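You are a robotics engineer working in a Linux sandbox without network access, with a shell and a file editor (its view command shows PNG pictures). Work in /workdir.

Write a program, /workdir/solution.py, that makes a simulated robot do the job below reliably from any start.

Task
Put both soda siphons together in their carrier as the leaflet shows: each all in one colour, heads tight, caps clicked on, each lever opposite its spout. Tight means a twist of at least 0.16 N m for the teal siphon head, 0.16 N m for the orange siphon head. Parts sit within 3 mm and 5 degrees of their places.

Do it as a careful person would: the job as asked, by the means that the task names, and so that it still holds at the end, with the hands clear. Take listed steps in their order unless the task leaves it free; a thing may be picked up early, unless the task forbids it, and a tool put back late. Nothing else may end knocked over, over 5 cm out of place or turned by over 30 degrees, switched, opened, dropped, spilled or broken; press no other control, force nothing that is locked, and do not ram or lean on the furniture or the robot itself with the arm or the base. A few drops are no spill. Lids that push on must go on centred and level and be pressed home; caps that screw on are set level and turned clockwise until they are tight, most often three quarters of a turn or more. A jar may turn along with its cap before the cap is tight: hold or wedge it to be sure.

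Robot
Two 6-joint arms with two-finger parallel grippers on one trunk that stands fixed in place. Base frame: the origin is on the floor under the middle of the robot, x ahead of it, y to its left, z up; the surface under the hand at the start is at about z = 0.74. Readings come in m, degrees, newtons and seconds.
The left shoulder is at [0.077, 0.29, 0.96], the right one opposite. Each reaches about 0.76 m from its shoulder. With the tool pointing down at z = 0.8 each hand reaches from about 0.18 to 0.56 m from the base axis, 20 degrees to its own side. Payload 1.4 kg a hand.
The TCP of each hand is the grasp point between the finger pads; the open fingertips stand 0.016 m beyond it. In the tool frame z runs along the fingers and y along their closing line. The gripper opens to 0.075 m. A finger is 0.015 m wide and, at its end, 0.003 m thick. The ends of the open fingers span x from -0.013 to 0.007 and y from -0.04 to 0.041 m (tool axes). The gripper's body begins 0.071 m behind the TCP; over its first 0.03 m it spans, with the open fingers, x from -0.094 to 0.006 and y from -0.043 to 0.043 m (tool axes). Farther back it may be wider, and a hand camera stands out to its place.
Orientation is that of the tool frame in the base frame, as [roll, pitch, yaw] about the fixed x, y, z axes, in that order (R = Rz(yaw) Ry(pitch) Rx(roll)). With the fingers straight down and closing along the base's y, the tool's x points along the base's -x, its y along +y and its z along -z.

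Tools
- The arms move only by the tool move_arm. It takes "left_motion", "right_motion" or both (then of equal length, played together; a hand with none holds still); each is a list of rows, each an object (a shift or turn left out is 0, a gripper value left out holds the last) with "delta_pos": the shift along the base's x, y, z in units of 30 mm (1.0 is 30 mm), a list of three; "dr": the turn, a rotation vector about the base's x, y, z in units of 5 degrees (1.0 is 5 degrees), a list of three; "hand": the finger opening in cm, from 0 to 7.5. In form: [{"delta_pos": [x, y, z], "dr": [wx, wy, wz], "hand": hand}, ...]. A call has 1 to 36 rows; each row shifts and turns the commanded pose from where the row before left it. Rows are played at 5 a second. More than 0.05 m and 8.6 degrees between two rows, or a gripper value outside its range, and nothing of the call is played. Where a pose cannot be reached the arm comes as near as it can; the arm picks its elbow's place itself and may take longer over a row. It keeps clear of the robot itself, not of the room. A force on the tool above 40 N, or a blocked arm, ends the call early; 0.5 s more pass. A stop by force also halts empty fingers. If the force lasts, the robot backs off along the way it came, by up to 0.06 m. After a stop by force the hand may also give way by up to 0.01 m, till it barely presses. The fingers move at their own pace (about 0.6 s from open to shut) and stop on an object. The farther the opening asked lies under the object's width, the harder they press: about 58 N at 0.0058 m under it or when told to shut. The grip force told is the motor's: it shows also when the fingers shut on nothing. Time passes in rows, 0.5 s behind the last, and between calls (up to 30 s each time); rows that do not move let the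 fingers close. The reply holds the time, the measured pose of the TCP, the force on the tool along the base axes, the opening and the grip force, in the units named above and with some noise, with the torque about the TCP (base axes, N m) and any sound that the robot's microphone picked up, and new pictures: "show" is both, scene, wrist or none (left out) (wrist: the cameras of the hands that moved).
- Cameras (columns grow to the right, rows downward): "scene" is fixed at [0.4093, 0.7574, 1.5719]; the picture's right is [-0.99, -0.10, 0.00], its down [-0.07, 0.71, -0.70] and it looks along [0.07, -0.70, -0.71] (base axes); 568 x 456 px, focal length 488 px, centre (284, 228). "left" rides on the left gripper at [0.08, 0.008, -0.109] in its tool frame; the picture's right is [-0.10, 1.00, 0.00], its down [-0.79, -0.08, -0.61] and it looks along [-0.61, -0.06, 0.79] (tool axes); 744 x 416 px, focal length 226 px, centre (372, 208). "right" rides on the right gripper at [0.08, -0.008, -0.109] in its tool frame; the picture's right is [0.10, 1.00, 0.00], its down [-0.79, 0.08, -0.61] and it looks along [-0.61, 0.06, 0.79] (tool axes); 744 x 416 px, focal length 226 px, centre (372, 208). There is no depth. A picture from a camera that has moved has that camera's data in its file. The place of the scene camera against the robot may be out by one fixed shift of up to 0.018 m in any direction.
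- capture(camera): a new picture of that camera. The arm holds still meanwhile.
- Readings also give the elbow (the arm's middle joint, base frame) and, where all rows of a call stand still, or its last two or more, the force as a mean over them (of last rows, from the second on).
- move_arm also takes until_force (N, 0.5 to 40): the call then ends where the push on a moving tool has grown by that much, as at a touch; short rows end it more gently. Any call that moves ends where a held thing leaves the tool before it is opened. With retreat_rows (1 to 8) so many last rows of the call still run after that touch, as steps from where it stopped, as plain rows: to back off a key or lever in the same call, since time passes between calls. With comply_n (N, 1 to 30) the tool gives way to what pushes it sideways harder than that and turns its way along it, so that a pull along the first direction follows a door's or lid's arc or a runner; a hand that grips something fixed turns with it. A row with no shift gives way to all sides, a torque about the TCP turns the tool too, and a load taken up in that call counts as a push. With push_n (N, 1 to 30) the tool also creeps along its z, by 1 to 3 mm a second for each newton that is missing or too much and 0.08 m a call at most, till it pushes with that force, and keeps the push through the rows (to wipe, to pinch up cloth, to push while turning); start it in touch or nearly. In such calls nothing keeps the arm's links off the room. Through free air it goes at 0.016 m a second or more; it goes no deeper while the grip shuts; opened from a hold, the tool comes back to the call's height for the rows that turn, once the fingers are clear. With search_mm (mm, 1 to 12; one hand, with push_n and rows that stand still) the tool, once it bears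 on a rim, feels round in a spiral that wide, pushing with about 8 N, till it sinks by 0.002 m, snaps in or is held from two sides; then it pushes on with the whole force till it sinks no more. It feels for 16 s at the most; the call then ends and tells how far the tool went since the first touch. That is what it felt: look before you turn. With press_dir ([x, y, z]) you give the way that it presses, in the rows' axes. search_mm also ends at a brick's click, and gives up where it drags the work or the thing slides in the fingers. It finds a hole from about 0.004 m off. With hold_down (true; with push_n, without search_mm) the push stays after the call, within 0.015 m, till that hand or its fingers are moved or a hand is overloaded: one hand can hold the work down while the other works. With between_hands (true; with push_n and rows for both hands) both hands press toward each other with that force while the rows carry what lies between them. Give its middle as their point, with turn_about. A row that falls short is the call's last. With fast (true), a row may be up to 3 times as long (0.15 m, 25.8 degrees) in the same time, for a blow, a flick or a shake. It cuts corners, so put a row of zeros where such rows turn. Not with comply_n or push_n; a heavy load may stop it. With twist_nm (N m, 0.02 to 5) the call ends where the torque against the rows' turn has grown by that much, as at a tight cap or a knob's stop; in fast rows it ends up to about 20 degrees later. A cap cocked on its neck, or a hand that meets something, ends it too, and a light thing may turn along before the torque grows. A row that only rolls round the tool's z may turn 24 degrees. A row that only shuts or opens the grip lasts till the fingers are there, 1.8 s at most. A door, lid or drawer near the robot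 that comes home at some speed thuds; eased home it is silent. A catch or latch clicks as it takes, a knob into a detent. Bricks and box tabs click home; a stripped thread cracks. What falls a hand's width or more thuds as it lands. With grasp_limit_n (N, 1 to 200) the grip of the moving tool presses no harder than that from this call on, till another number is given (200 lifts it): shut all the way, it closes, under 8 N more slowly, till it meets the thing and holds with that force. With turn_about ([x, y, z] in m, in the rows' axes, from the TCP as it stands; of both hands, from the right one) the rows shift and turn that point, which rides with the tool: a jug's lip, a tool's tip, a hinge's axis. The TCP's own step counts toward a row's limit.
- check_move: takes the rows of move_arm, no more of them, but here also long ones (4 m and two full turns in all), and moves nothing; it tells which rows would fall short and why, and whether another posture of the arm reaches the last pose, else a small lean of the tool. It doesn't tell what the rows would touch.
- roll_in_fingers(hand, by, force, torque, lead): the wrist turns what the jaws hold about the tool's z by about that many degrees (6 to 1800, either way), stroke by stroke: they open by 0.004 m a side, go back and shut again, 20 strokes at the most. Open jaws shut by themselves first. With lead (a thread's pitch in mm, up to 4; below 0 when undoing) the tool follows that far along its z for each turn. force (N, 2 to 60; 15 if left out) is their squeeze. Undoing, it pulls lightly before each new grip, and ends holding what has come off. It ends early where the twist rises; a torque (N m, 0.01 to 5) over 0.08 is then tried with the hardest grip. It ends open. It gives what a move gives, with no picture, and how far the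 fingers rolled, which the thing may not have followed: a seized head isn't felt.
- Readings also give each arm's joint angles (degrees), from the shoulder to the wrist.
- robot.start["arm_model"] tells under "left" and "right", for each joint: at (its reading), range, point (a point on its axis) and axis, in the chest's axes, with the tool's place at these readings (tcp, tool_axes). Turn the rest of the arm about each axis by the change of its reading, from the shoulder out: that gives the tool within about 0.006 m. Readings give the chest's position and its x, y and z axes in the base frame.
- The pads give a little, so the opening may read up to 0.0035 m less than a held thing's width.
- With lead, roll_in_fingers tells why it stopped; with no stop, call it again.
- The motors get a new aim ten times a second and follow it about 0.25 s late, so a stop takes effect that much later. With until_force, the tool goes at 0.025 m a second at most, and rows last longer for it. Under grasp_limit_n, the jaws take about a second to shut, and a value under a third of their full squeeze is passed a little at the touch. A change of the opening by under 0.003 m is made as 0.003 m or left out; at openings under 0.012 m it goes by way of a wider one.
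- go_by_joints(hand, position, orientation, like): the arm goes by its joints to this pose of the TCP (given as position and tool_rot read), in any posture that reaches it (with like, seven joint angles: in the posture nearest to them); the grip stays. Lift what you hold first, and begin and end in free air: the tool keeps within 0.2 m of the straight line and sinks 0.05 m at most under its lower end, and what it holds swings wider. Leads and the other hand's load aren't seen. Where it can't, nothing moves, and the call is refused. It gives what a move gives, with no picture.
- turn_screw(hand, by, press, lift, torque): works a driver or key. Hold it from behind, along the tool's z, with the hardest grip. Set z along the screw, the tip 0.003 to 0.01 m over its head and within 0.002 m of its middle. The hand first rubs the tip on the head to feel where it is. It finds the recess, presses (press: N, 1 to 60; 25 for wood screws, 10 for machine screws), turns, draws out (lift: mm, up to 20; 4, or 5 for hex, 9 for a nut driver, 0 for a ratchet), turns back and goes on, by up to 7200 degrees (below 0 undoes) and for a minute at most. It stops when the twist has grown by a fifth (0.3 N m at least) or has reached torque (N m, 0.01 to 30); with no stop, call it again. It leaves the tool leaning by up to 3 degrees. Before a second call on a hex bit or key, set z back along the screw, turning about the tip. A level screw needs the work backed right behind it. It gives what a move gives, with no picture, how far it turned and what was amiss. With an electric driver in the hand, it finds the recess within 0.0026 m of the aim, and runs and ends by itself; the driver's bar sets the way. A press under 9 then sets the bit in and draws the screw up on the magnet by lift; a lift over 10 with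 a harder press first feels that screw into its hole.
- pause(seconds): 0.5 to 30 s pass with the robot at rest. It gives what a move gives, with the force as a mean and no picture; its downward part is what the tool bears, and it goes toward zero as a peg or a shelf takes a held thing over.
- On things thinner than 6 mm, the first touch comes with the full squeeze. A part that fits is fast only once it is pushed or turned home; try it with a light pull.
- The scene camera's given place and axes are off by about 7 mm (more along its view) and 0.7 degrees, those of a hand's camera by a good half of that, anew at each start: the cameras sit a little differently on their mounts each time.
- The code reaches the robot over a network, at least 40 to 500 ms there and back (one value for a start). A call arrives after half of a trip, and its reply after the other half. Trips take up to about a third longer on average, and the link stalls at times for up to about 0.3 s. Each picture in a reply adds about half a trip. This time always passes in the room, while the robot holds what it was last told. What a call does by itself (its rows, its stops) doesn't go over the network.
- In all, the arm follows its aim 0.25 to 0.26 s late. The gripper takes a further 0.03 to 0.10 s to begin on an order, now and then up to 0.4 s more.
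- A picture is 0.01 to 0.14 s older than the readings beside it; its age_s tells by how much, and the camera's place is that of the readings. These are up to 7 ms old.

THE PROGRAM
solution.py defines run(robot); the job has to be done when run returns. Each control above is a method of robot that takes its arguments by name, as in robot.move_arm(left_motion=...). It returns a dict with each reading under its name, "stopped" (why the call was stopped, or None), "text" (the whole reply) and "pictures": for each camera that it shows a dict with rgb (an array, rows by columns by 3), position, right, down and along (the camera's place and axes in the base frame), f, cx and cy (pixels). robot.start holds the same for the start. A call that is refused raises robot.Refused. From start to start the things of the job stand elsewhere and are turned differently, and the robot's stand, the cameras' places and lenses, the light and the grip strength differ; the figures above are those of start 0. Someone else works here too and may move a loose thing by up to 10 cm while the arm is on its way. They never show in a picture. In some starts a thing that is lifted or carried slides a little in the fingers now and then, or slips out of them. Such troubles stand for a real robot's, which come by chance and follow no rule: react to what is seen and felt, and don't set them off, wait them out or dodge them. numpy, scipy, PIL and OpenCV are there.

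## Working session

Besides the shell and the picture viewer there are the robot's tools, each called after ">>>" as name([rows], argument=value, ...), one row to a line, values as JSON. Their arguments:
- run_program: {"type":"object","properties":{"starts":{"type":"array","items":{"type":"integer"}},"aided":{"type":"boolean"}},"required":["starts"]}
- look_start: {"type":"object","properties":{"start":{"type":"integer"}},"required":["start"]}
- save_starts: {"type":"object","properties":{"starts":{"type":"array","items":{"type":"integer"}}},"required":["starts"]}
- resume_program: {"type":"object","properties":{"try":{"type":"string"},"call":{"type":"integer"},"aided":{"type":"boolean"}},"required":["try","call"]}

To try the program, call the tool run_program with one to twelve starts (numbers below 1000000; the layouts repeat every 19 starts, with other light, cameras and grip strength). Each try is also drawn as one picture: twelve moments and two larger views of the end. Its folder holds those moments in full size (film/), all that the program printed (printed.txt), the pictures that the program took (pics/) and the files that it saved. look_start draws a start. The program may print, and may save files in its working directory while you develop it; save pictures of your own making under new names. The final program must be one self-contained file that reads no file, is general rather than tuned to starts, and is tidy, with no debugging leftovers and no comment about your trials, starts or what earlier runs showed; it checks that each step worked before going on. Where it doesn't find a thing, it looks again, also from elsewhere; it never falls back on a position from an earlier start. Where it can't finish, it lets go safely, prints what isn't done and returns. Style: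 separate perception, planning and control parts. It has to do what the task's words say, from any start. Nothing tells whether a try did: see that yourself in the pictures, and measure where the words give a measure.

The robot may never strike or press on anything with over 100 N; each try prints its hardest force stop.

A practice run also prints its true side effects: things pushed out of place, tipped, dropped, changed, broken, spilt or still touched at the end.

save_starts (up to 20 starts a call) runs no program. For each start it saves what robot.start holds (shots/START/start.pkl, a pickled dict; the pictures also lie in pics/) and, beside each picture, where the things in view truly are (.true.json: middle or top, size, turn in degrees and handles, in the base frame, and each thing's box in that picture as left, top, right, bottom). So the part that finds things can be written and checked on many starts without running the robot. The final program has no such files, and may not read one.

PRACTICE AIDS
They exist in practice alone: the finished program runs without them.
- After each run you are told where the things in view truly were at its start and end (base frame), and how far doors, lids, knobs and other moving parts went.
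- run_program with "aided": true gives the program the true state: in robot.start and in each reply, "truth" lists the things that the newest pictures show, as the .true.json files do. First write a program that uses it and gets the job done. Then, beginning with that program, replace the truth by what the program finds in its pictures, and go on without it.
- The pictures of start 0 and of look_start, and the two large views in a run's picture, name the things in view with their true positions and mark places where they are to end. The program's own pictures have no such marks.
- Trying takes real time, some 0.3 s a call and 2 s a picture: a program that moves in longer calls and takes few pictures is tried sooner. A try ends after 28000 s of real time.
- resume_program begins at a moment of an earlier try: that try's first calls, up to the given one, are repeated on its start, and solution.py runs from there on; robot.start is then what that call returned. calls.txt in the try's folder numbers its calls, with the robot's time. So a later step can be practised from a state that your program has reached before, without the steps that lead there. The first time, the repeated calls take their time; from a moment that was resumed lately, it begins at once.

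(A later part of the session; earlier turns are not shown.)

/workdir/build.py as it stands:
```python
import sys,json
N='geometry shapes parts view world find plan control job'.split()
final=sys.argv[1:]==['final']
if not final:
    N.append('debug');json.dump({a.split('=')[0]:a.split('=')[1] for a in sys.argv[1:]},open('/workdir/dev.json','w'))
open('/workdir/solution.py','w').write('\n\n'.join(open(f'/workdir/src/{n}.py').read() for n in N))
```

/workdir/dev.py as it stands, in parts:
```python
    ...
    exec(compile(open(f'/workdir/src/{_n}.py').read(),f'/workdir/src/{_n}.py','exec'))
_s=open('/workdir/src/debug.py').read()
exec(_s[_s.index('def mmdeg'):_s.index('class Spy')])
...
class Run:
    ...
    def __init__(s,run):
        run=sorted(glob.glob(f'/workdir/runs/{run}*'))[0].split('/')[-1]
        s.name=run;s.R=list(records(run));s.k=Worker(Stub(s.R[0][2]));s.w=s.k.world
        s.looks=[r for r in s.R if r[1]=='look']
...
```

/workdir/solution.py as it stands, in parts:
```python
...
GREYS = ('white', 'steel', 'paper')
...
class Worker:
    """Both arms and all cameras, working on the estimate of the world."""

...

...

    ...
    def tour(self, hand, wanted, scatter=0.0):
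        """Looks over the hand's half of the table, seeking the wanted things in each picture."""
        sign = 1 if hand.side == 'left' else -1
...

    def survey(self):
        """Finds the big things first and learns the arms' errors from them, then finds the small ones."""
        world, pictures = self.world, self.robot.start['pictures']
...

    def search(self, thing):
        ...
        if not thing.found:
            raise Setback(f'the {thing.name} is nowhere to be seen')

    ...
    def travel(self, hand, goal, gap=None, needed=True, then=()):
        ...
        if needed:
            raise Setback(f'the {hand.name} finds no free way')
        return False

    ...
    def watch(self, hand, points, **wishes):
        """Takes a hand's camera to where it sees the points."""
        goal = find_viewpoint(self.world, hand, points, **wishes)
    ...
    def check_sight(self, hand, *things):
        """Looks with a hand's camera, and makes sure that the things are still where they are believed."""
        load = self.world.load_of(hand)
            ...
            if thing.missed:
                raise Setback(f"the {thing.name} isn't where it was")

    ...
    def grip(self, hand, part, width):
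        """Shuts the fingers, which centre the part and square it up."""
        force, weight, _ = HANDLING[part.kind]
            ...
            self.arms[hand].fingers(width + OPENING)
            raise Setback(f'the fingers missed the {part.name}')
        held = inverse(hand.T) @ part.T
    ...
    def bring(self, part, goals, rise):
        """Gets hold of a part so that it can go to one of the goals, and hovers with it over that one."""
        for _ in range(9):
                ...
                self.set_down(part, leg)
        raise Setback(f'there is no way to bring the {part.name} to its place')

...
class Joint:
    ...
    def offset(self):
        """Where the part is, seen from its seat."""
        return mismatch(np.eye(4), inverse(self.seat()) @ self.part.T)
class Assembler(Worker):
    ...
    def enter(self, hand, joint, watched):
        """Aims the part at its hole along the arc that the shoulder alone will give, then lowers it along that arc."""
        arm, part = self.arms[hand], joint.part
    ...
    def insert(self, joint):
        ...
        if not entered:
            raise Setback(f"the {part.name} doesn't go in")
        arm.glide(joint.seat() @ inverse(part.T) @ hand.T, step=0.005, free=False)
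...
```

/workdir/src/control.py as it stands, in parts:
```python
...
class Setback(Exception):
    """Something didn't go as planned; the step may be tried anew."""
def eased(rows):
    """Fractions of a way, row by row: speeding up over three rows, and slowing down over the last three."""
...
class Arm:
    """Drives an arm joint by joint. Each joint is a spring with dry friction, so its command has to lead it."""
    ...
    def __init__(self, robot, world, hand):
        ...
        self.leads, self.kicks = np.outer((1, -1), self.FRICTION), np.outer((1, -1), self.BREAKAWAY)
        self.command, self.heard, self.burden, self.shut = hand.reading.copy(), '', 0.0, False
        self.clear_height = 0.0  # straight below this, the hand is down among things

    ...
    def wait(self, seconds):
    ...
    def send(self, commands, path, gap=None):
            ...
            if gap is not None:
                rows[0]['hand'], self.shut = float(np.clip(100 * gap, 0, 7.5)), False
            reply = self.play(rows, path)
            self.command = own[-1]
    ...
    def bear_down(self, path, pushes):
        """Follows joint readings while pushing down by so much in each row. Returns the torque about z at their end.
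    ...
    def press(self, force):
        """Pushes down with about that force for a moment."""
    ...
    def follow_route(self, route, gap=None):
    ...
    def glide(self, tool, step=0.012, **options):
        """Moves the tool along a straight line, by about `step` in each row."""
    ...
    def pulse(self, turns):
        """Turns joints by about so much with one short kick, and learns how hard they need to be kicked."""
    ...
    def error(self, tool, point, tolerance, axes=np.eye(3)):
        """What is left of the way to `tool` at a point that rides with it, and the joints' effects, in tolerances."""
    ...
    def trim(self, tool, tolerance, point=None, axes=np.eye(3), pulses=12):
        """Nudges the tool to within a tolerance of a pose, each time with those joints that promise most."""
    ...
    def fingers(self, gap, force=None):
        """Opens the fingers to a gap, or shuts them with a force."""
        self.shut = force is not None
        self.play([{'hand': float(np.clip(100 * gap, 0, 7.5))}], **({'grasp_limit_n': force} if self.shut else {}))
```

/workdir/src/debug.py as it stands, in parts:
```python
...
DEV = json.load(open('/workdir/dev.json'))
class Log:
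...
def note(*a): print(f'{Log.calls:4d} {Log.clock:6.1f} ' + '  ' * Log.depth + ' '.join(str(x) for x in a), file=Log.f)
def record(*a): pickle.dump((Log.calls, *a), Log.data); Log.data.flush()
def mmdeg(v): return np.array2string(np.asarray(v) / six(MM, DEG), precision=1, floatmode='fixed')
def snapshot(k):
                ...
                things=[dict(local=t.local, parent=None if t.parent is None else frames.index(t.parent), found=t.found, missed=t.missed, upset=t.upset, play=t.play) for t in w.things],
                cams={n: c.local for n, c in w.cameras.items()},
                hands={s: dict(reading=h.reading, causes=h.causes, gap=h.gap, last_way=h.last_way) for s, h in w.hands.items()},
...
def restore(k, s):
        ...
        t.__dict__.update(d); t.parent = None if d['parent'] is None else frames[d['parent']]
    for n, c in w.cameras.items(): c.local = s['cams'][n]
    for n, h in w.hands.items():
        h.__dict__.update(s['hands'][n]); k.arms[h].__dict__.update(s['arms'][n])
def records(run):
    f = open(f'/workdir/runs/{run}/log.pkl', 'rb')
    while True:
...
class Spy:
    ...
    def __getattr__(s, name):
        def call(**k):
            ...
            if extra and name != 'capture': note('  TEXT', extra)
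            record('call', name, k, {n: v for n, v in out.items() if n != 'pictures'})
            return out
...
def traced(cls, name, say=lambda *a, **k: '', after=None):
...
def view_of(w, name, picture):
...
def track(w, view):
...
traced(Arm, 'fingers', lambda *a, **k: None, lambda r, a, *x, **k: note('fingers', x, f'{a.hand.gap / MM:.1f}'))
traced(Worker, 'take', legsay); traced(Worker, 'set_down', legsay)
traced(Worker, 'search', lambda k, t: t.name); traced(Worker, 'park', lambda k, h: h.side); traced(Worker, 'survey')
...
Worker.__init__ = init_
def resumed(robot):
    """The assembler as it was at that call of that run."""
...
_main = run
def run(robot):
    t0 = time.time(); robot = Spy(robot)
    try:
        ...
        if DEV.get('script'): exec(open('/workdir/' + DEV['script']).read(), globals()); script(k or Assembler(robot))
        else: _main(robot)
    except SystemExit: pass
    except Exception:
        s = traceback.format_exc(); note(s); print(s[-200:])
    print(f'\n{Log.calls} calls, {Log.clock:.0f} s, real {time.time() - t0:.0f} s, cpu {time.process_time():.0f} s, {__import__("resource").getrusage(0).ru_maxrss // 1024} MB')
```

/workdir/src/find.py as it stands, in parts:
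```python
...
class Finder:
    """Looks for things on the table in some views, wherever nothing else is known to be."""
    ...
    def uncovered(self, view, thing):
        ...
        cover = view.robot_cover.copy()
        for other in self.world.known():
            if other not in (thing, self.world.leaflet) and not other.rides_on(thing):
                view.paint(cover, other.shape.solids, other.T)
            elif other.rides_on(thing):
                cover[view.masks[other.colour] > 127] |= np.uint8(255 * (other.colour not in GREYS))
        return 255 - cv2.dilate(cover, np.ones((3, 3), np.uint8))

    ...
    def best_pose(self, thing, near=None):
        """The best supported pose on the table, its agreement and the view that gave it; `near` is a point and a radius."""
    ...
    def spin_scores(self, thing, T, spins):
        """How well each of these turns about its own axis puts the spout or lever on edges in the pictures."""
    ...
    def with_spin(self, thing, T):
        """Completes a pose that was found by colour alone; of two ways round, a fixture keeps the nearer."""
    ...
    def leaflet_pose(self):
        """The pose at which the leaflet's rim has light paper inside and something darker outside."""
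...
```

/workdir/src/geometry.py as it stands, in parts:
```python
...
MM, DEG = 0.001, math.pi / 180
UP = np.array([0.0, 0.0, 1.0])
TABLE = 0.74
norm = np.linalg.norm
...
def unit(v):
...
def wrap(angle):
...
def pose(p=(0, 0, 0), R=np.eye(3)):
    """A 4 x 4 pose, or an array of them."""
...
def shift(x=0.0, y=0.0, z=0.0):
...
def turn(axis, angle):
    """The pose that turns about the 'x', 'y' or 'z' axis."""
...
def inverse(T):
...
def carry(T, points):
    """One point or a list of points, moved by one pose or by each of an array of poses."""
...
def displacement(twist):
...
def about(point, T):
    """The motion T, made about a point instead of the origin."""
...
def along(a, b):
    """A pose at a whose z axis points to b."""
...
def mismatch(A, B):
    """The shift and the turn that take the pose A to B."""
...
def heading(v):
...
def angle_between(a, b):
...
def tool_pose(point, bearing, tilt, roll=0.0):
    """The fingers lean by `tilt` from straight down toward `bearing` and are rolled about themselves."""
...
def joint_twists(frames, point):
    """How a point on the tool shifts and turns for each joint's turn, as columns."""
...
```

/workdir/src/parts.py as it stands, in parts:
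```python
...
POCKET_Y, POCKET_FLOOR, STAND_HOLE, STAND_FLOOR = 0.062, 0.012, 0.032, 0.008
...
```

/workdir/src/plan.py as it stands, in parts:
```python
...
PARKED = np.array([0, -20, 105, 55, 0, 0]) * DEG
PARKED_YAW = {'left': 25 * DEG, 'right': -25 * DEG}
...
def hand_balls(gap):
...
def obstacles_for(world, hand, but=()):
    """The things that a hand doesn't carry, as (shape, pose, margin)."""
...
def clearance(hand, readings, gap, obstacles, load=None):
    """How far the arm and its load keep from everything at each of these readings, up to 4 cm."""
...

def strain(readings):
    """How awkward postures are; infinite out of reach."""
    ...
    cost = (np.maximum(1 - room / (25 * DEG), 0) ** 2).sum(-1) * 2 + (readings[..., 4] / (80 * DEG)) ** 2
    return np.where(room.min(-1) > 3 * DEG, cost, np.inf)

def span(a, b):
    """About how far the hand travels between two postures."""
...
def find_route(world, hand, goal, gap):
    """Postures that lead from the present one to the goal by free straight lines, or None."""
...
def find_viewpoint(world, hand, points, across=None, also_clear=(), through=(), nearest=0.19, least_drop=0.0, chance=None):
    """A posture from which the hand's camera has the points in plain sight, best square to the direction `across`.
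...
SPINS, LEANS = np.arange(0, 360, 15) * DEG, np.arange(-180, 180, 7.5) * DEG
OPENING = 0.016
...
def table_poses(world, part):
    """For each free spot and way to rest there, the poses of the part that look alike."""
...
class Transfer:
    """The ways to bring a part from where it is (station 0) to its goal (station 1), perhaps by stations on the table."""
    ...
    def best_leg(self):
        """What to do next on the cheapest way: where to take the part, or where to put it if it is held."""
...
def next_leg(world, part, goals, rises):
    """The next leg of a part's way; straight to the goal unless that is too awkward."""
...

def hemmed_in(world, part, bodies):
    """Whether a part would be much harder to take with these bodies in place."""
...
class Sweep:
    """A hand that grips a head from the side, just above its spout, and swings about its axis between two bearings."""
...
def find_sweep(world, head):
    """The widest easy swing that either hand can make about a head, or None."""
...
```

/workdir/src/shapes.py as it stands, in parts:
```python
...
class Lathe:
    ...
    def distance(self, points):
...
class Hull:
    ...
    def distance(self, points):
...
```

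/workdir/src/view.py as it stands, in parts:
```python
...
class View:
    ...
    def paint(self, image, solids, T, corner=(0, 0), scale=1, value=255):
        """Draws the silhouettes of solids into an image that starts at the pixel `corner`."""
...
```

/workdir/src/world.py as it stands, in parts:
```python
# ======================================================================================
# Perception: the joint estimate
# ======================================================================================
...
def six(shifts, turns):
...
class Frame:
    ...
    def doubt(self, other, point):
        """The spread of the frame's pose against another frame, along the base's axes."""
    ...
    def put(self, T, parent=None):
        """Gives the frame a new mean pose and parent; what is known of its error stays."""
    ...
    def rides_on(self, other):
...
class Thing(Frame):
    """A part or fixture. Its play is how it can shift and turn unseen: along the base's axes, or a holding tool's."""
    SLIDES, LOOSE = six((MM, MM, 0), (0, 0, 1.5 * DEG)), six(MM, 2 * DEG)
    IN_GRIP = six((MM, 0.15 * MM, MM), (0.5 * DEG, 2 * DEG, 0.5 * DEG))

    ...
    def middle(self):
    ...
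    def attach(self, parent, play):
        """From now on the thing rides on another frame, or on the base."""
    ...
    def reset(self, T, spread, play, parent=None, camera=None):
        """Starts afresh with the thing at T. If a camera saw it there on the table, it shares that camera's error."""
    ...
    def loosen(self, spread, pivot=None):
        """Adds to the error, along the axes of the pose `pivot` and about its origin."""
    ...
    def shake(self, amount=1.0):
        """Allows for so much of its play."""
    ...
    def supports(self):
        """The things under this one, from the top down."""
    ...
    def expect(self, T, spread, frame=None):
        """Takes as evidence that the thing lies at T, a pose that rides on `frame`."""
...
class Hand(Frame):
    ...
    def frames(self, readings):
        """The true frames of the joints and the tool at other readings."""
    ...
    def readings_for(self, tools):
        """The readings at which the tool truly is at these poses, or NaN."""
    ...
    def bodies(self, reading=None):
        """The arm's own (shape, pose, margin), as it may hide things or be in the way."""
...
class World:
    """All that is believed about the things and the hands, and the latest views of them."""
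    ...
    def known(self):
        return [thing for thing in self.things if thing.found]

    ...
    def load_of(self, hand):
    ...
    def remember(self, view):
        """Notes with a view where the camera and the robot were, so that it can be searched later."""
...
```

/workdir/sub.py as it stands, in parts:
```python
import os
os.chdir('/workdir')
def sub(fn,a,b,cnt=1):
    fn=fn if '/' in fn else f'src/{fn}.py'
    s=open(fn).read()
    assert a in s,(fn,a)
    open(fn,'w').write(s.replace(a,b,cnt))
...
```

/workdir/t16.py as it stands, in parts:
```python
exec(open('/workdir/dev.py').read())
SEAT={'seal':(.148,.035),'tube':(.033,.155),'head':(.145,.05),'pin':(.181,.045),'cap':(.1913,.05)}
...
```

```bash
cd /workdir && cat > src/job.py <<'EOF'
# ======================================================================================
# Control: moving through free air and looking about
# ======================================================================================

# Tool poses of the left hand that overlook the table from a safe height: x, y, bearing, tilt, roll.
LOOKOUTS = [(0.37, 0.12, -30, 10, -15), (0.48, 0.14, 0, 30, 20), (0.48, 0.42, -5, 30, -20), (0.35, 0.42, 30, 8, 25)]


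class Scout:
    """Both arms and all cameras, working on the estimate of the world."""

    def __init__(self, robot):
        self.robot, self.world = robot, World(robot.start)
        self.arms = {hand: Arm(robot, self.world, hand) for hand in self.world.hands.values()}
        self.chance = np.random.default_rng(0)

    def go(self, hand, goal, gap=None):
        """Takes a hand to a posture if there is a free way."""
        route = find_route(self.world, hand, goal, max(hand.gap, gap or 0))
        if route is not None and (gap is not None or span(hand.reading, goal) > 0.02):
            self.arms[hand].follow_route(route, gap)
        return route is not None

    def park(self, hand):
        return self.go(hand, PARKED + np.eye(6)[0] * PARKED_YAW[hand.side])

    def travel(self, hand, postures, gap=None):
        """Takes a hand to the first of these postures; the other hand makes way for all of them."""
        other, widest = self.world.other(hand), max(hand.gap, gap or 0)
        if not np.isfinite(postures).all():
            return False
        crowded = min(clearance(hand, postures, widest, other.bodies()) - clearance(hand, postures, widest, [])) < -0.01
        return not crowded and self.go(hand, postures[0], gap) or self.park(other) and self.go(hand, postures[0], gap)

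    def watch(self, hand, points, **wishes):
        """Takes a hand's camera to where it sees the points."""
        goal = find_viewpoint(self.world, hand, points, **wishes)
        return goal is not None and self.go(hand, goal)

    def look(self, name, with_fingers=False):
        world = self.world
        view = world.view_of(name, self.robot.capture(camera=name)['pictures'][name])
        if with_fingers:
            world.fit(view, world.hands[name].fingers)
        sightings = world.track(view)
        world.remember(view)
        return sightings

    def find(self, things, views, near=None):
        """Seeks in so many of the latest views those of the things that are unknown or were missed."""
        world = self.world
        finder, new = Finder(world, world.views[-views:]), []
        for thing in [thing for thing in things if thing.missed or not thing.found]:
            thing.found = False
            T, agreement, view = finder.best_pose(thing, near)
            if agreement > (0.15 if thing.kind == 'pin' else 0.25):
                spread = six((6 * MM, 6 * MM, 0), (0, 0, 8 * DEG)) + (abs(T[2, 2]) < 0.5) * six(0.2 * MM, 2 * DEG)
                thing.reset(finder.with_spin(thing, T), spread, Thing.SLIDES, camera=view.camera)
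                new.append(thing)
        for tube, sign in zip(world.tubes, (1, -1)):
            if world.stand in new and not tube.found and not tube.upset:
                tube.reset(world.stand.T @ shift(sign * STAND_HOLE, 0, STAND_FLOOR), six((0.3 * MM, 0.3 * MM, 0), (DEG, DEG, 0)),
                           Thing.SNUG, world.stand)
        for rider in [thing for thing in world.known() if any(support in new for support in thing.supports())]:
            rider.missed = False
        for view in finder.views if new else []:
            world.fit(view, new)

    def tour(self, hand, wanted, scatter=0.0):
        """Looks over the hand's half of the table, seeking the wanted things in each picture."""
        sign = 1 if hand.side == 'left' else -1
        for k, lookout in enumerate(LOOKOUTS[::sign]):
            x, y, bearing, tilt, roll = self.chance.normal(lookout, scatter * np.array([0.03, 0.06, 15, 6, 15]))
            goal = hand.readings_for(tool_pose((x, sign * y, 0.99 + 0.03 * scatter), sign * bearing * DEG, tilt * DEG, sign * roll * DEG))
            if (np.isfinite(strain(goal)) and clearance(hand, goal[None], 0.075, obstacles_for(self.world, hand))[0] > 0.015
                    and self.travel(hand, goal[None], (0.075, 0.03)[k % 2])):
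                self.look(hand.side, with_fingers=not scatter)
                self.find(wanted, 3)
                if scatter and all(thing.found for thing in wanted):
                    return
        self.park(hand)

    def survey(self):
        """Finds the big things first and learns the arms' errors from them, then finds the small ones."""
        world = self.world
        big = [world.carrier, *world.bottles, world.stand]
        for name in ('scene', *world.hands):
            self.look(name, with_fingers=name != 'scene')
            self.find(big, 3)
        for hand in self.arms:
            self.tour(hand, big)
        self.look('scene')
        world.leaflet.reset(Finder(world, world.views).leaflet_pose(), np.zeros(6), Thing.SLIDES)
        wanted = [thing for thing in world.things if thing.kind != 'tube']
        self.find(wanted, World.MEMORY)
        for hand in self.arms:
            if not all(thing.found for thing in wanted):
                self.tour(hand, wanted, scatter=1.0)

    def empty_hands(self, point):
        """The hands that hold nothing, the one whose arm stands nearer to a point first."""
        return sorted((hand for hand in self.arms if self.world.load_of(hand) is None), key=lambda hand: norm(point - hand.foot.T[:3, 3]))

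    def glance(self, point, **wishes):
        """Looks at a point from somewhere new, with an empty hand's camera if one can get there."""
        for hand in self.empty_hands(point):
            if self.watch(hand, np.array([point]), chance=self.chance, **wishes):
                return self.look(hand.side)
        return self.look('scene')

    def search(self, thing):
        """Seeks a thing that is unknown or was missed: first around its last place, then all over the table."""
        world, last = self.world, thing.middle
        for name in ('scene', *world.hands):
            self.look(name)
        for looks in range(3, 7) if thing.found or thing.upset else ():
            if looks > 3 or thing.parent is not None:
                self.glance(last, nearest=0.25, least_drop=40 * DEG)
            self.find([thing], looks, near=(last, 0.14 + 0.03 * (looks - 3)))
            if thing.found:
                break
            thing.upset = True
        for hand in self.empty_hands(last) * 2:
            if not thing.found:
                self.tour(hand, [thing], scatter=1.0)
        if not thing.found:
            raise Setback(f'the {thing.name} is nowhere to be seen')
        thing.upset = True

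    def review(self, things):
        """Searches for those of the things that are in doubt, each after what it stands on."""
        for thing in things:
            for each in (*thing.supports()[::-1], thing):
                if (each.missed or not each.found) and each.parent not in self.arms:
                    self.search(each)


# ======================================================================================
# Control: taking things and putting them down
# ======================================================================================

# For each kind of part: the grip's force and the weight in N, how much the grip may squash it, and how high it is lifted.
HANDLING = {'bottle': (40, 1.0, 5 * MM, 0.063), 'seal': (1.5, 0, 9 * MM, 0.04), 'tube': (20, 0, 5 * MM, 0.075),
            'head': (40, 0.4, 5 * MM, 0.045), 'pin': (25, 0.2, 5 * MM, 0.04), 'cap': (25, 0.1, 5 * MM, 0.04)}


class Handler(Scout):
    """Moves loose parts."""

    def hover(self, hand, tool, rise, gap=None):
        """Takes a hand to straight above a pose."""
        if not self.travel(hand, hand.readings_for(shift(z=[rise, 0]) @ tool), gap):
            raise Setback(f'the {hand.name} finds no free way')
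        self.arms[hand].clear_height = tool[2, 3] + rise

    def rise(self, hand):
        """Lifts a hand straight up from among the things, as far as it reaches."""
        arm = self.arms[hand]
        heights = np.linspace(arm.clear_height - hand.T[2, 3], 0, 12)
        reached = np.isfinite(strain(hand.readings_for(shift(z=heights) @ hand.T), DEG))
        if reached.any() and heights[reached][0] > 5 * MM:
            arm.glide(shift(z=heights[reached][0]) @ hand.T)

    def check_sight(self, hand, *things):
        """Looks with a hand's camera, and makes sure that the things are still where they are believed."""
        load = self.world.load_of(hand)
        if load is not None:
            load.shake(0.3)
        sightings = self.look(hand.side)
        for thing in things:
            if thing.missed:
                raise Setback(f"the {thing.name} isn't where it was")
        return sightings

    def take(self, part, leg):
        """Gets hold of a part and lifts it, unless it turns out to lie elsewhere."""
        hand, arm = leg.hand, self.arms[leg.hand]
        grasp = inverse(part.T) @ leg.tool
        self.hover(hand, leg.tool, leg.rise, leg.width + OPENING)
        for thing in (part, *part.supports()):
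            thing.shake()
        self.check_sight(hand, part, *part.supports())
        if (abs(mismatch(leg.tool, part.T @ grasp)) > six(0.01, 8 * DEG)).any():
            return
        arm.trim(shift(z=leg.rise) @ part.T @ grasp, six((3 * MM, 3 * MM, 12 * MM), 4 * DEG), pulses=5)
        arm.glide(shift(z=4 * MM) @ part.T @ grasp)
        self.check_sight(hand, part)
        arm.trim(part.T @ grasp, six(MM, 2 * DEG))
        self.grip(hand, part, leg.width)
        self.rise(hand)
        self.check_sight(hand, part)

    def grip(self, hand, part, width):
        """Shuts the fingers, which centre the part and square it up."""
        force, weight, squash, _ = HANDLING[part.kind]
        self.arms[hand].fingers(0, force)
        if not -squash < hand.gap - width < 2 * MM:
            part.shake(4)
            raise Setback(f'the fingers missed the {part.name}')
        held = inverse(hand.T) @ part.T
        nearest = held[:3, 3] - (held[:3, 3] @ held[:3, 2]) * held[:3, 2]
        squaring = np.cross(held[:3, 2], held[:3, 2] * (1, 0, 1))
        held = shift(y=-nearest[1]) @ about(nearest, displacement(six(0, squaring))) @ held
        part.reset(hand.T @ held, np.zeros(6), Thing.IN_GRIP, hand)
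        part.shake()
        part.loosen(six(0, (0, 0, 4 * DEG)), part.T)
        self.arms[hand].burden = weight

    def release(self, hand, part, support, play):
        self.arms[hand].burden = 0.0
        part.attach(support, play)
        self.arms[hand].fingers(hand.gap + OPENING)

    def set_down(self, part, leg):
        hand, arm = leg.hand, self.arms[leg.hand]
        self.hover(hand, leg.tool, leg.rise)
        self.check_sight(hand, part)
        arm.glide(shift(z=7 * MM) @ leg.place @ inverse(part.T) @ hand.T)
        self.check_sight(hand, part)
        arm.trim(shift(z=MM) @ leg.place @ inverse(part.T) @ hand.T, six((5 * MM, 5 * MM, 1.2 * MM), (1.5 * DEG, 1.5 * DEG, 4 * DEG)), part.middle)
        landing = pose((part.middle - carry(leg.place, part.shape.middle)) * (1, 1, 0)) @ leg.place
        self.release(hand, part, None, Thing.SLIDES)
        part.reset(landing, 2 * Thing.SLIDES + (abs(landing[2, 2]) < 0.5) * six(0.2 * MM, DEG), Thing.SLIDES)
        part.upset = True
        self.rise(hand)
        self.check_sight(hand, part)

    def put_aside(self, part):
        """Sets a held part down on a free spot of the table."""
        tables = table_poses(self.world, part)
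        leg = Transfer(self.world, part, np.concatenate(tables), (0, 0.045)).best_leg() if tables else None
        if leg is None:
            raise Setback(f'there is nowhere to put the {part.name} down')
        self.set_down(part, leg)

    def bring(self, part, goals, rises):
        """Gets hold of a part so that it can go to one of the goals, and hovers with it over that one."""
        for _ in range(9):
            leg = next_leg(self.world, part, goals(), rises())
            if leg is None:
                break
            if part.parent not in self.arms:
                self.take(part, leg)
            elif leg.at_goal:
                self.hover(leg.hand, leg.tool, leg.rise)
                return leg.hand
            else:
                self.set_down(part, leg)
        raise Setback(f'there is no way to bring the {part.name} to its place')

    def recover(self):
        """After a setback, finds out what the hands still hold, and lifts them from among the things."""
        next(iter(self.arms.values())).wait(1.5)
        for hand, arm in self.arms.items():
            load = self.world.load_of(hand)
            if load is not None and hand.gap < 3.5 * MM:
                load.attach(None, Thing.SLIDES)
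                load.found, load.upset, arm.burden, load = False, True, 0.0, None
            if load is None and arm.shut:
                arm.fingers(max(arm.opening, hand.gap + 0.008))
            self.rise(hand)


# ======================================================================================
# The job: fitting a part to its base
# ======================================================================================

class Joint:
    """How a part sits on its base: where, how deep in, how high above that it is clear, and how nearly it must be aimed."""

    def __init__(self, part, base, place, depth, rise, aim):
        self.part, self.base, self.place = part, base, place
        self.depth, self.rise, self.aim = depth * MM, rise * MM, aim * MM
        self.confirmed, self.tries = False, 0

    def made(self):
        return self.confirmed and self.part.found and self.part.parent is self.base and not self.part.missed

    def goals(self):
        return self.base.T @ self.place @ turn('z', SPINS[:1 if self.part.kind == 'cap' else None])

    def rises(self):
        """How high the part must be lifted from where it is, and from how high it comes down on its base."""
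        return self.rise if self.part.parent is self.base else HANDLING[self.part.kind][3], self.rise

    def seat(self, height=0.0):
        """The part's pose at a height above its home; all but caps may keep the turn that they have."""
        T = self.base.T @ self.place
        spin = 0 if self.part.kind == 'cap' else heading((inverse(T) @ self.part.T)[:2, 0])
        return T @ turn('z', spin) @ shift(z=height)

    def tool(self, height):
        """The pose of the hand that holds the part there."""
        return self.seat(height) @ self.part.local_inverse

    def offset(self):
        """Where the part is, seen from its seat."""
        return mismatch(np.eye(4), inverse(self.seat()) @ self.part.T)


class Fitter(Handler):
    """Fits parts together."""

    def call_observer(self, hand, joint):
        """Brings the other hand's camera to see the joint from the side. Returns the cameras that see it."""
        other, seat = self.world.other(hand), joint.seat()
        points = carry(seat, np.outer([0.004, 0.008, 0.012], UP) + joint.depth * UP)
        seated, is_cap = hand.readings_for(joint.tool(0)), joint.part.kind == 'cap'
        if is_cap:
            points = np.vstack([points, carry(seat, np.outer([-0.045, -0.04], (1, 0, 0)) + 0.03 * UP)])
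        watched = self.watch(other, points, across=unit((points[0] - hand.camera.T[:3, 3]) * (1, 1, 0)),
                             also_clear=hand.bodies(seated) if np.isfinite(seated).all() else (), through=[joint.part],
                             least_drop=35 * DEG * is_cap, chance=self.chance if joint.tries > 1 else None)
        return [other.side] * watched + ['scene'] * (is_cap or not watched)

    def look_at_joint(self, hand, joint, cameras):
        self.check_sight(hand, joint.part, joint.base)
        for name in cameras:
            self.look(name)

    def check_spin(self, thing, views):
        """Turns a head or cap about its own axis if so many of the latest views show its spout or lever elsewhere."""
        spins = np.arange(0, 360, 6) * DEG
        scores = Finder(self.world, self.world.views[-views:]).spin_scores(thing, thing.T, spins)
        if abs(wrap(spins[scores.argmax()])) > 7 * DEG and scores.max() > scores[0] + 6:
            thing.put(thing.T @ turn('z', spins[scores.argmax()]), thing.parent)
            thing.loosen(six(0, (0, 0, 4 * DEG)), thing.T)

    def line_up(self, hand, joint, cameras):
        """Holds the part square to its base, a little above the hole."""
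        arm, height = self.arms[hand], joint.depth + 0.012
        arm.glide(joint.tool(height))
        for _ in range(2):
            self.look_at_joint(hand, joint, cameras)
            if joint.part.kind == 'cap':
                self.check_spin(joint.part, 1 + len(cameras))
            turned = abs(joint.offset()[3:]).max()
            arm.trim(joint.tool(height), six((2 * MM, 2 * MM, 4 * MM), 1.2 * DEG), joint.part.T[:3, 3], pulses=8)
            if turned < 5 * DEG:
                break
        arm.glide(joint.tool(joint.depth + 0.006), step=0.004)

    def enter(self, hand, joint, cameras):
        """Aims the part at its hole along the arc that the shoulder alone will give, then lowers it along that arc."""
        arm, part = self.arms[hand], joint.part
        tolerance = six((joint.aim, joint.aim, 1.5 * MM), (2.2 * DEG, 2.2 * DEG, 2 * DEG if part.kind == 'cap' else 5 * DEG))
        for looks in range(6):
            arc = joint_twists(hand.frames(hand.reading), joint.seat(joint.depth)[:3, 3])[:3, 1]
            start, axes = pose(-unit(arc) * 3.5 * MM) @ joint.tool(joint.depth), along(np.zeros(3), arc)[:3, :3]
            if looks and abs(arm.error(start, part.T[:3, 3], tolerance, axes)[0]).max() < 1.2 + 0.2 * looks:
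                break
            arm.trim(start, tolerance, part.T[:3, 3], axes, pulses=14)
            self.look_at_joint(hand, joint, cameras)
        for _ in range(8):
            left = joint.offset()[2] - (joint.depth - 0.005)
            if left < 0.7 * MM:
                break
            arm.pulse(np.eye(6)[1] * min(left, 0.003) / norm(arc))
        if joint.depth > 0.015:
            self.look_at_joint(hand, joint, cameras)
        if joint.offset()[2] > joint.depth - 0.0025:
            raise Setback(f"the {part.name} doesn't go in")

    def push_home(self, hand, joint):
        """Lowers a part that has entered, and presses it where it needs that."""
        arm, kind = self.arms[hand], joint.part.kind
        if kind == 'cap':
            arm.fingers(0, 50)
            arm.heard = ''
            for force in (18, 22, 26):
                if 'snap' not in arm.heard:
                    arm.press(force)
        elif kind == 'head':
            arm.press(5)
        else:
            for _ in range(2):
                if joint.offset()[2] > 2.5 * MM:
                    arm.glide(joint.tool(0), step=0.004 + 0.03 * joint.offset()[2], free=False)
        self.check_sight(hand, joint.part)
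        if joint.offset()[2] > 4.5 * MM:
            raise Setback(f'the {joint.part.name} stops short of its seat')

    def confirm(self, joint, cameras, height=1.5 * MM):
        """Looks whether a part that is no longer held sits in its seat."""
        part = joint.part
        part.reset(joint.seat() if part.kind != 'cap' else joint.seat() @ turn('z', joint.offset()[5]), Thing.LOOSE, Thing.SNUG, joint.base)
        sightings = [self.look(name).get(part) for name in cameras]
        for _ in range(2):
            if not any(sighting and sighting.agrees for sighting in sightings):
                sightings.append(self.glance(carry(joint.seat(), part.shape.skin.max(0) * UP), through=[part]).get(part))
        seen = any(sighting and sighting.agrees for sighting in sightings)
        part.missed = not seen
        joint.confirmed = seen and (abs(joint.offset()) < six((2.5 * MM, 2.5 * MM, height), 5 * DEG)).all()
        if not joint.confirmed:
            raise Setback(f"the {part.name} doesn't sit in its place")
        play = 1.0 if part.kind in ('bottle', 'head') else 0.3
        part.expect(joint.seat(), six((play * MM, play * MM, 0.3 * MM + (part.kind == 'head') * MM), (play * DEG, play * DEG, 1)), joint.base)

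    def fit(self, joint):
        """Brings a part to its base and puts it home."""
        part = joint.part
        joint.tries, joint.confirmed = joint.tries + 1, False
        self.review([joint.base, part])
        if part.parent in self.arms and joint.tries % 3 == 0:
            self.put_aside(part)
        hand = self.bring(part, joint.goals, joint.rises)
        for thing in (joint.base, *joint.base.supports()):
            thing.shake()
        self.check_sight(hand, part, joint.base, *joint.base.supports())
        cameras = self.call_observer(hand, joint)
        self.line_up(hand, joint, cameras)
        self.enter(hand, joint, cameras)
        self.push_home(hand, joint)
        clicked = part.kind != 'cap' or 'snap' in self.arms[hand].heard
        self.release(hand, part, joint.base, Thing.LOOSE)
        self.arms[hand].clear_height = hand.T[2, 3] + 0.04
        self.rise(hand)
        self.confirm(joint, [hand.side, *cameras], (2.5 if part.kind == 'head' else 1.5 if clicked else 0.8) * MM)


# ======================================================================================
# The job: screwing a head on
# ======================================================================================

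class Thread:
    """A head on its bottle, and what is known of the turning so far."""
    PITCH, FOOT, SEAT = 0.003, 0.154, 0.145

    def __init__(self, joint):
        self.joint, self.head, self.bottle = joint, joint.part, joint.base
        self.turned, self.free_torques, self.hard_strokes, self.hard_turn = 0.0, [], 0, 0.0
        self.faced = False

    def height(self):
        return (inverse(self.bottle.T) @ self.head.T)[2, 3]

    def tight(self):
        """The head is down on its seat, and has gone on resisting while the bottle was pressed into its pocket."""
        return self.hard_strokes >= 2 or self.hard_turn > 500 * DEG

    def advance(self, angle):
        """Moves the head's estimate by a clockwise turn."""
        sink = np.clip(self.PITCH * angle / (2 * math.pi), 0, max(self.height() - self.SEAT, 0))
        self.head.put(self.head.T @ turn('z', -angle) @ shift(z=-sink), self.bottle)
        self.head.loosen(six((0.2 * MM, 0.2 * MM, 0.1 * MM + 0.6 * sink), (0.3 * DEG, 0.3 * DEG, 1.5 * DEG + 0.07 * abs(angle))), self.head.T)
        self.bottle.loosen(six((0.7 * MM, 0.7 * MM, 0), (0.2 * DEG, 0.2 * DEG, 0)), self.bottle.T)
        self.bottle.parent.shake()
        self.turned += angle


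class Assembler(Fitter):
    """Takes the leaflet's steps in their order."""
    TRIES = 8

    def swing_to(self, sweep, bearing):
        """Takes the open fingers around the head to a bearing, and shuts them on it."""
        hand, arm, head = sweep.hand, self.arms[sweep.hand], sweep.head
        now = sweep.bearing()
        if norm(hand.T[:3, 3] - sweep.tool(now)[:3, 3]) > 0.012 or not sweep.last - 0.2 < now < sweep.first + 0.2:
            self.hover(hand, sweep.tool(bearing), 0.035, Sweep.OPEN + 0.01)
            self.check_sight(hand, head)
            arm.trim(sweep.tool(bearing, 0.035), six((3 * MM, 3 * MM, 12 * MM), 4 * DEG), pulses=5)
            arm.glide(sweep.tool(bearing, 0.003))
        else:
            way = eased(3 + int(abs(bearing - now) / (6 * DEG)))
            arm.run(hand.readings_for(sweep.tool(now + (bearing - now) * way, 0.001 + 0.005 * np.sin(math.pi * way) ** 0.5)))
        self.check_sight(hand, head, head.parent)
        arm.trim(sweep.tool(bearing), six((1.5 * MM, 1.5 * MM, 1.2 * MM), (2.5 * DEG, 2.5 * DEG, 5 * DEG)))
        arm.fingers(0, 40)
        if not 22 * MM < hand.gap < 36 * MM:
            raise Setback(f'the fingers missed the {head.name}')

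    def stroke(self, thread, sweep, angle, push):
        """Turns the head clockwise by an angle while pushing down. Returns the torque about the upright at the end."""
        hand, arm = sweep.hand, self.arms[sweep.hand]
        self.swing_to(sweep, sweep.last + angle)
        start, way = sweep.bearing(), eased(4 + int(angle / (5 * DEG)))
        rows = np.arange(len(way))
        pushes = np.minimum(push * np.minimum((rows + 1) / 4, 1), 10 + 2.5 * rows[::-1])
        try:
            return arm.bear_down(hand.readings_for(sweep.tool(start + (sweep.last - start) * way)), pushes)
        finally:
            thread.advance(start - sweep.bearing())

    def sweep_for(self, thread):
        self.review([thread.head])
        sweep = find_sweep(self.world, thread.head)
        if sweep is None:
            raise Setback(f'no hand can turn the {thread.head.name}')
        other = self.world.other(sweep.hand)
        postures = sweep.hand.readings_for(sweep.tool(np.linspace(sweep.first, sweep.last, 9)))
        if clearance(sweep.hand, postures, Sweep.OPEN, other.bodies()).min() < 0.035:
            self.park(other)
        return sweep

    def tighten(self, thread):
        """Screws the head down stroke by stroke. Pushing down wedges the bottle against turning along."""
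        sweep = self.sweep_for(thread)
        while not thread.tight():
            if thread.turned > 500 * DEG and thread.height() > thread.FOOT - 1.5 * MM:
                thread.turned, thread.joint.confirmed = 0.0, False
                raise Setback(f"the {thread.head.name}'s thread doesn't take")
            if thread.turned > 2200 * DEG:
                raise Setback(f"the {thread.head.name} doesn't get tight")
            hard, before = thread.height() < thread.SEAT + 1.5 * MM or thread.turned > 1150 * DEG, thread.turned
            torque = self.stroke(thread, sweep, sweep.first - sweep.last, 20 if hard else 8)
            self.arms[sweep.hand].fingers(Sweep.OPEN)
            if not hard:
                thread.free_torques.append(torque)
            elif thread.height() < thread.SEAT + 1.2 * MM:
                thread.hard_turn += thread.turned - before
                thread.hard_strokes += torque > np.median(thread.free_torques or [0.1]) + 0.08
        thread.joint.place = shift(z=thread.SEAT)
        thread.head.expect(thread.joint.seat(), six(0.3 * MM, (0.3 * DEG, 0.3 * DEG, 1)), thread.bottle)

    def face_front(self, thread):
        """Turns the tight head on, with its bottle, till the spout points to the carrier's front."""
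        head, carrier, sweep = thread.head, self.world.carrier, self.sweep_for(thread)
        hand, arm = sweep.hand, self.arms[sweep.hand]

        def ahead():
            return wrap(heading(head.T[:2, 0]) - heading(carrier.T[:2, 0] * -np.sign(carrier.T[0, 0])))

        for _ in range(10):
            head.loosen(six(0, (0, 0, 2 * DEG)), head.T)
            self.check_sight(hand, head)
            self.look('scene')
            self.check_spin(head, 2)
            if abs(ahead()) < 2.5 * DEG:
                thread.faced = True
                return self.rise(hand)
            left = (ahead() + 25 * DEG) % (2 * math.pi) - 25 * DEG
            self.stroke(thread, sweep, np.clip(left, 10 * DEG, sweep.first - sweep.last), 2) if left > 10 * DEG else self.swing_to(sweep, sweep.last + 10 * DEG)
            for _ in range(3 * (abs(ahead()) < 30 * DEG)):
                self.check_sight(hand, head)
                self.look('scene')
                start = sweep.bearing()
                if abs(ahead()) > 1.5 * DEG:
                    arm.trim(sweep.tool(start - ahead()), six(1.5 * MM, (2 * DEG, 2 * DEG, DEG)), pulses=6)
                    thread.advance(start - sweep.bearing())
                else:
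                    break
            arm.fingers(Sweep.OPEN)
        raise Setback(f"the {head.name}'s spout doesn't point to the front")

    def steps(self):
        """The leaflet's steps: what each is called, which siphon it is for, a test of whether it is done, and the action."""
        world = self.world
        seals, tubes, pins = (sorted(pair, key=lambda part: -part.T[1, 3]) for pair in (world.seals, world.tubes, world.pins))
        side = np.sign(world.carrier.T[1, 1])
        joints = ([Joint(bottle, world.carrier, shift(0, side * y, POCKET_FLOOR), 33, 63, 0.8) for bottle, y in zip(world.bottles, (POCKET_Y, -POCKET_Y))]
                  + [Joint(*pair, shift(z=0.148), 7, 35, 0.35) for pair in zip(seals, world.bottles)]
                  + [Joint(*pair, shift(z=0.033), 130, 155, 0.4) for pair in zip(tubes, world.bottles)]
                  + [Joint(*pair, shift(z=Thread.FOOT), 9, 50, 0.45) for pair in zip(world.heads, world.bottles)]
                  + [Joint(*pair, shift(z=0.036), 20, 45, 0.35) for pair in zip(pins, world.heads)]
                  + [Joint(*pair, shift(z=0.0463), 9.5, 45, 0.35) for pair in zip(world.caps, world.heads)])
        steps = []
        for k, joint in enumerate(joints):
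            colour = world.bottles[k % 2].colour
            steps.append(Step(f'fitting the {joint.part.kind}', colour, joint.made, functools.partial(self.fit, joint)))
            if joint.part.kind == 'head':
                thread = Thread(joint)
                steps += [Step('tightening the head', colour, thread.tight, functools.partial(self.tighten, thread)),
                          Step('turning the spout to the front', colour, lambda thread=thread: thread.faced, functools.partial(self.face_front, thread))]
        return steps

    def attempt(self, action, recovering):
        """Returns whether an action went through without a setback."""
        try:
            if recovering:
                self.recover()
            action()
            return True
        except Setback as setback:
            print(f'Setback: {setback}')
            return False

    def leave(self):
        """Puts down what is still held, and takes the hands clear."""
        for hand in self.arms:
            self.rise(hand)
            if self.world.load_of(hand) is not None:
                self.put_aside(self.world.load_of(hand))
        for hand in self.arms:
            self.park(hand)

    def work(self):
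        went_well = any(self.attempt(self.survey, k > 0) for k in range(3))
        steps = self.steps()
        while (step := next(iter(open_steps(steps)), None)) and step.tries < self.TRIES:
            step.tries += 1
            went_well = self.attempt(step.action, not went_well)
        any(self.attempt(self.leave, k > 0 or not went_well) for k in range(3))
        for step in open_steps(steps):
            print(f'Not done: {step.name} of the {step.colour} siphon')


class Step:
    def __init__(self, name, colour, done, action):
        self.name, self.colour, self.done, self.action, self.tries = name, colour, done, action, 0


def open_steps(steps):
    """The steps that aren't done, less those whose work a later step has already covered."""
    return [step for k, step in enumerate(steps) if not any(later.done() for later in steps[k:] if later.colour == step.colour)]


def run(robot):
    Assembler(robot).work()
EOF
python3 - <<'EOF'
from sub import *
sub('job',"return self.seat(height) @ self.part.local_inverse","return self.seat(height) @ inverse(self.part.T) @ self.part.parent.T")
sub('world',"""    SLIDES, LOOSE = six((MM, MM, 0), (0, 0, 1.5 * DEG)), six(MM, 2 * DEG)
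""","""    SLIDES, LOOSE, SNUG = six((MM, MM, 0), (0, 0, 1.5 * DEG)), six(MM, 2 * DEG), six((0.2 * MM, 0.2 * MM, 0.05 * MM), 0.1 * DEG)
""")
sub('world',"return [thing for thing in self.things if thing.found]","return [thing for thing in self.things if thing.found and all(support.found for support in thing.supports())]")
sub('find',"""        for other in self.world.known():
            if other not in (thing, self.world.leaflet) and not other.rides_on(thing):
                view.paint(cover, other.shape.solids, other.T)
            elif other.rides_on(thing):
                cover[view.masks[other.colour] > 127] |= np.uint8(255 * (other.colour not in GREYS))
""","""        for other in self.world.things:
            if other.rides_on(thing) and other.colour not in GREYS:
                cover[view.masks[other.colour] > 127] = 255
            elif other in self.world.known() and other not in (thing, self.world.leaflet):
                view.paint(cover, other.shape.solids, other.T)
""")
sub('plan',"def strain(readings):","def strain(readings, margin=3 * DEG):")
sub('plan',"room.min(-1) > 3 * DEG","room.min(-1) > margin")
span_sub('plan',"def hemmed_in","# ======================================================================================\n# Planning: turning","")
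sub('control',"""        self.command, self.heard, self.burden, self.shut = hand.reading.copy(), '', 0.0, False
""","""        self.command, self.heard, self.burden, self.shut, self.opening = hand.reading.copy(), '', 0.0, False, hand.gap
""")
sub('control',"""                rows[0]['hand'], self.shut = float(np.clip(100 * gap, 0, 7.5)), False
""","""                rows[0]['hand'], self.shut, self.opening = float(np.clip(100 * gap, 0, 7.5)), False, gap
""")
sub('control',"""        self.shut = force is not None
""","""        self.shut, self.opening = force is not None, gap or self.opening
""")
# debug
s=open('src/debug.py').read()
i=s.index("traced(Worker, 'take'");j=s.index("def resumed")
s=s[:i]+'''traced(Handler, 'take', legsay); traced(Handler, 'set_down', legsay); traced(Handler, 'recover'); traced(Handler, 'put_aside')
traced(Scout, 'search', lambda k, t: t.name); traced(Scout, 'park', lambda k, h: h.side); traced(Scout, 'survey', after=lambda r, k: compare(k))
traced(Scout, 'watch', lambda k, h, *a, **kw: h.side, lambda r, k, h, p, **kw: note('watching', r, 'from', (h.camera.T[:3, 3] - p.mean(0)) / MM))
traced(Finder, 'best_pose', lambda *a: None, lambda r, f, t, *a: note('find', t.name, f'{r[1]:.2f}', None if r[0] is None else r[0][:3, 3]))
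traced(Fitter, 'look_at_joint', lambda *a: None, lambda r, k, h, j, *a: note('OFFSET', mmdeg(j.offset()), '+-', mmdeg(j.part.doubt(j.base, j.part.T[:3, 3]))))
traced(Fitter, 'line_up', lambda k, h, j, *a: f'{h.side} q {np.round(h.reading / DEG)}')
traced(Fitter, 'enter', lambda *a: '', lambda r, k, h, j, *a: note('entered', mmdeg(j.offset())))
traced(Fitter, 'push_home', lambda *a: '', lambda r, k, h, j, *a: note('home', mmdeg(j.offset())))
traced(Fitter, 'confirm', lambda *a: '', lambda r, k, j, *a: note('confirmed', mmdeg(j.offset())))
traced(Assembler, 'stroke', lambda *a: None, lambda r, k, t, s, angle, push: note('STROKE', f'{angle / DEG:.0f} push {push} Mz {r:.2f} turned {t.turned / DEG:.0f} height {t.height() / MM:.1f} spin {heading(t.head.T[:2, 0]) / DEG:.0f}', yaws(k, t.head.colour)))
traced(Assembler, 'sweep_for', lambda *a: None, lambda s, *a: note('sweep', s.hand.side, s.first / DEG, s.last / DEG))
_check_spin = Fitter.check_spin
def check_spin(k, t, n):
    T = t.T; _check_spin(k, t, n); d = heading((inverse(T) @ t.T)[:2, 0]) / DEG
    if abs(d) > 1: note('RESPUN', t.name, round(d))
Fitter.check_spin = check_spin
def yaws(k, colour): return [(t['name'].split()[-1], t['yaw'], t['foot_top_z'][0]) for t in k.robot.truth or [] if t['name'] in (colour + ' siphon head', colour + ' siphon bottle')]
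def compare(k): note('FOUND', *[f'{t.colour[0]}{t.kind}' + (np.array2string(t.middle[:2], precision=3) if t.found else '??') for t in k.world.things])
_steps = Assembler.steps
def steps_(k):
    if not hasattr(k, 'all_steps'): k.all_steps = _steps(k)
    return k.all_steps
Assembler.steps = steps_
_attempt = Assembler.attempt
def attempt_(k, action, recovering):
    f = getattr(action, 'func', action); a = getattr(action, 'args', ()); what = a and (getattr(a[0], 'part', None) or a[0].head)
    name = f.__name__ + (' ' + what.name if what else '')
    if f.__name__ == 'g': name = 'survey'
    if name == 'survey' and DEV.get('resume'): return True
    record('step', name, snapshot(k)); note('STEP', name)
    if DEV.get('stop') and DEV['stop'].replace('_', ' ') in name: raise SystemExit
    Log.depth = 1; r = _attempt(k, action, recovering); Log.depth = 0; Log.last = name
    return r
Assembler.attempt = attempt_
_init = Scout.__init__
def init_(k, robot):
    Log.worker = k; _init(k, robot)
Scout.__init__ = init_
'''+s[j:]
s=s.replace("""                cams={n: c.local""","""                steps=[(st.tries, {n: v for n, v in st.action.args[0].__dict__.items() if not isinstance(v, (Thing, Joint))}, w.things.index(getattr(st.action.args[0], 'part', w.carrier))) for st in getattr(k, 'all_steps', [])],
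                cams={n: c.local""")
s=s.replace("""    for n, c in w.cameras.items(): c.local = s['cams'][n]
""","""    for n, c in w.cameras.items(): c.local = s['cams'][n]
    for st, (tries, d, i) in zip(k.steps() if s.get('steps') else [], s.get('steps', [])):
        st.tries = tries; st.action.args[0].__dict__.update(d)
        if hasattr(st.action.args[0], 'part'): st.action.args[0].part = w.things[i]
""")
s=s.replace("""        else: _main(robot)
""","""        elif k: k.work()
        else: _main(robot)
""")
s=s.replace("print(f'\\n{Log.calls} calls","print(f'{getattr(Log, \"last\", 0)}: {Log.calls} calls")
s=s.replace("t0 = time.time(); robot = Spy(robot)","t0 = time.time(); robot = Spy(robot); note('BEGIN', time.strftime('%X'))")
s=s.replace("    print(f'{getattr","    note('END', time.strftime('%X'))\n    print(f'{getattr")
open('src/debug.py','w').write(s)
sub('/workdir/dev.py',"Worker(Stub","Assembler(Stub")
EOF
cat > e12.py <<'EOF'
def script(k):
    """does the camera collide?"""
    k.survey();w=k.world;hand=w.hands['right'];arm=k.arms[hand]
    best=None
    for x in np.arange(0.45,0.66,0.02):
        for y in np.arange(-0.65,0,0.02):
            b=heading((x-0.06,y+0.3));T=tool_pose((x,y,TABLE+0.09),b,66*DEG)
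            Q=hand.readings_for(shift(z=[0,-0.07])@T)
            if not np.isfinite(strain(Q)).all(): continue
            pts=carry(shift(z=-0.07)@T,hand_balls(0.02)[:,:3])
            c=min(t.shape.distance(carry(inverse(t.T),pts)).min() for t in w.known())
            if best is None or c>best[0]: best=(c,x,y,b)
    note('spot',best);c,x,y,b=best
    for lean in (66,56):
        T=tool_pose((x,y,TABLE+0.09),b,lean*DEG);k.hover(hand,shift(z=-0.05)@T,0.05,0.02);k.look('right')
        for z in np.arange(0.065,0.012,-0.006):
            try: arm.glide(tool_pose((x,y,TABLE+z),b,lean*DEG),free=False)
            except Setback as e: note('stop',e);break
            r=arm.wait(0.5)
            note('Z',lean,f'{z/MM:.0f}',f'tcp {(hand.T[2,3]-TABLE)/MM:.1f} lean {angle_between(hand.T[:3,2],-UP)/DEG:.1f} cam {(hand.camera.T[2,3]-TABLE)/MM:.1f}',r['right_wrist_force'],r['right_wrist_torque'])
            if hand.T[2,3]-TABLE-z>0.012: break
        k.look('scene');k.look('right');k.rise(hand)
EOF
python3 build.py script=e12.py && python3 -c "exec(open('dev.py').read())" && (nohup sh -c 'for i in $(seq 1 100); do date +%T; ps -eo pid,etimes,pcpu,rss,args | grep -i python | grep -v grep | cut -c1-150; sleep 5; done' > ps.log 2>&1 &) ; echo ok
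```

```text
ok
```

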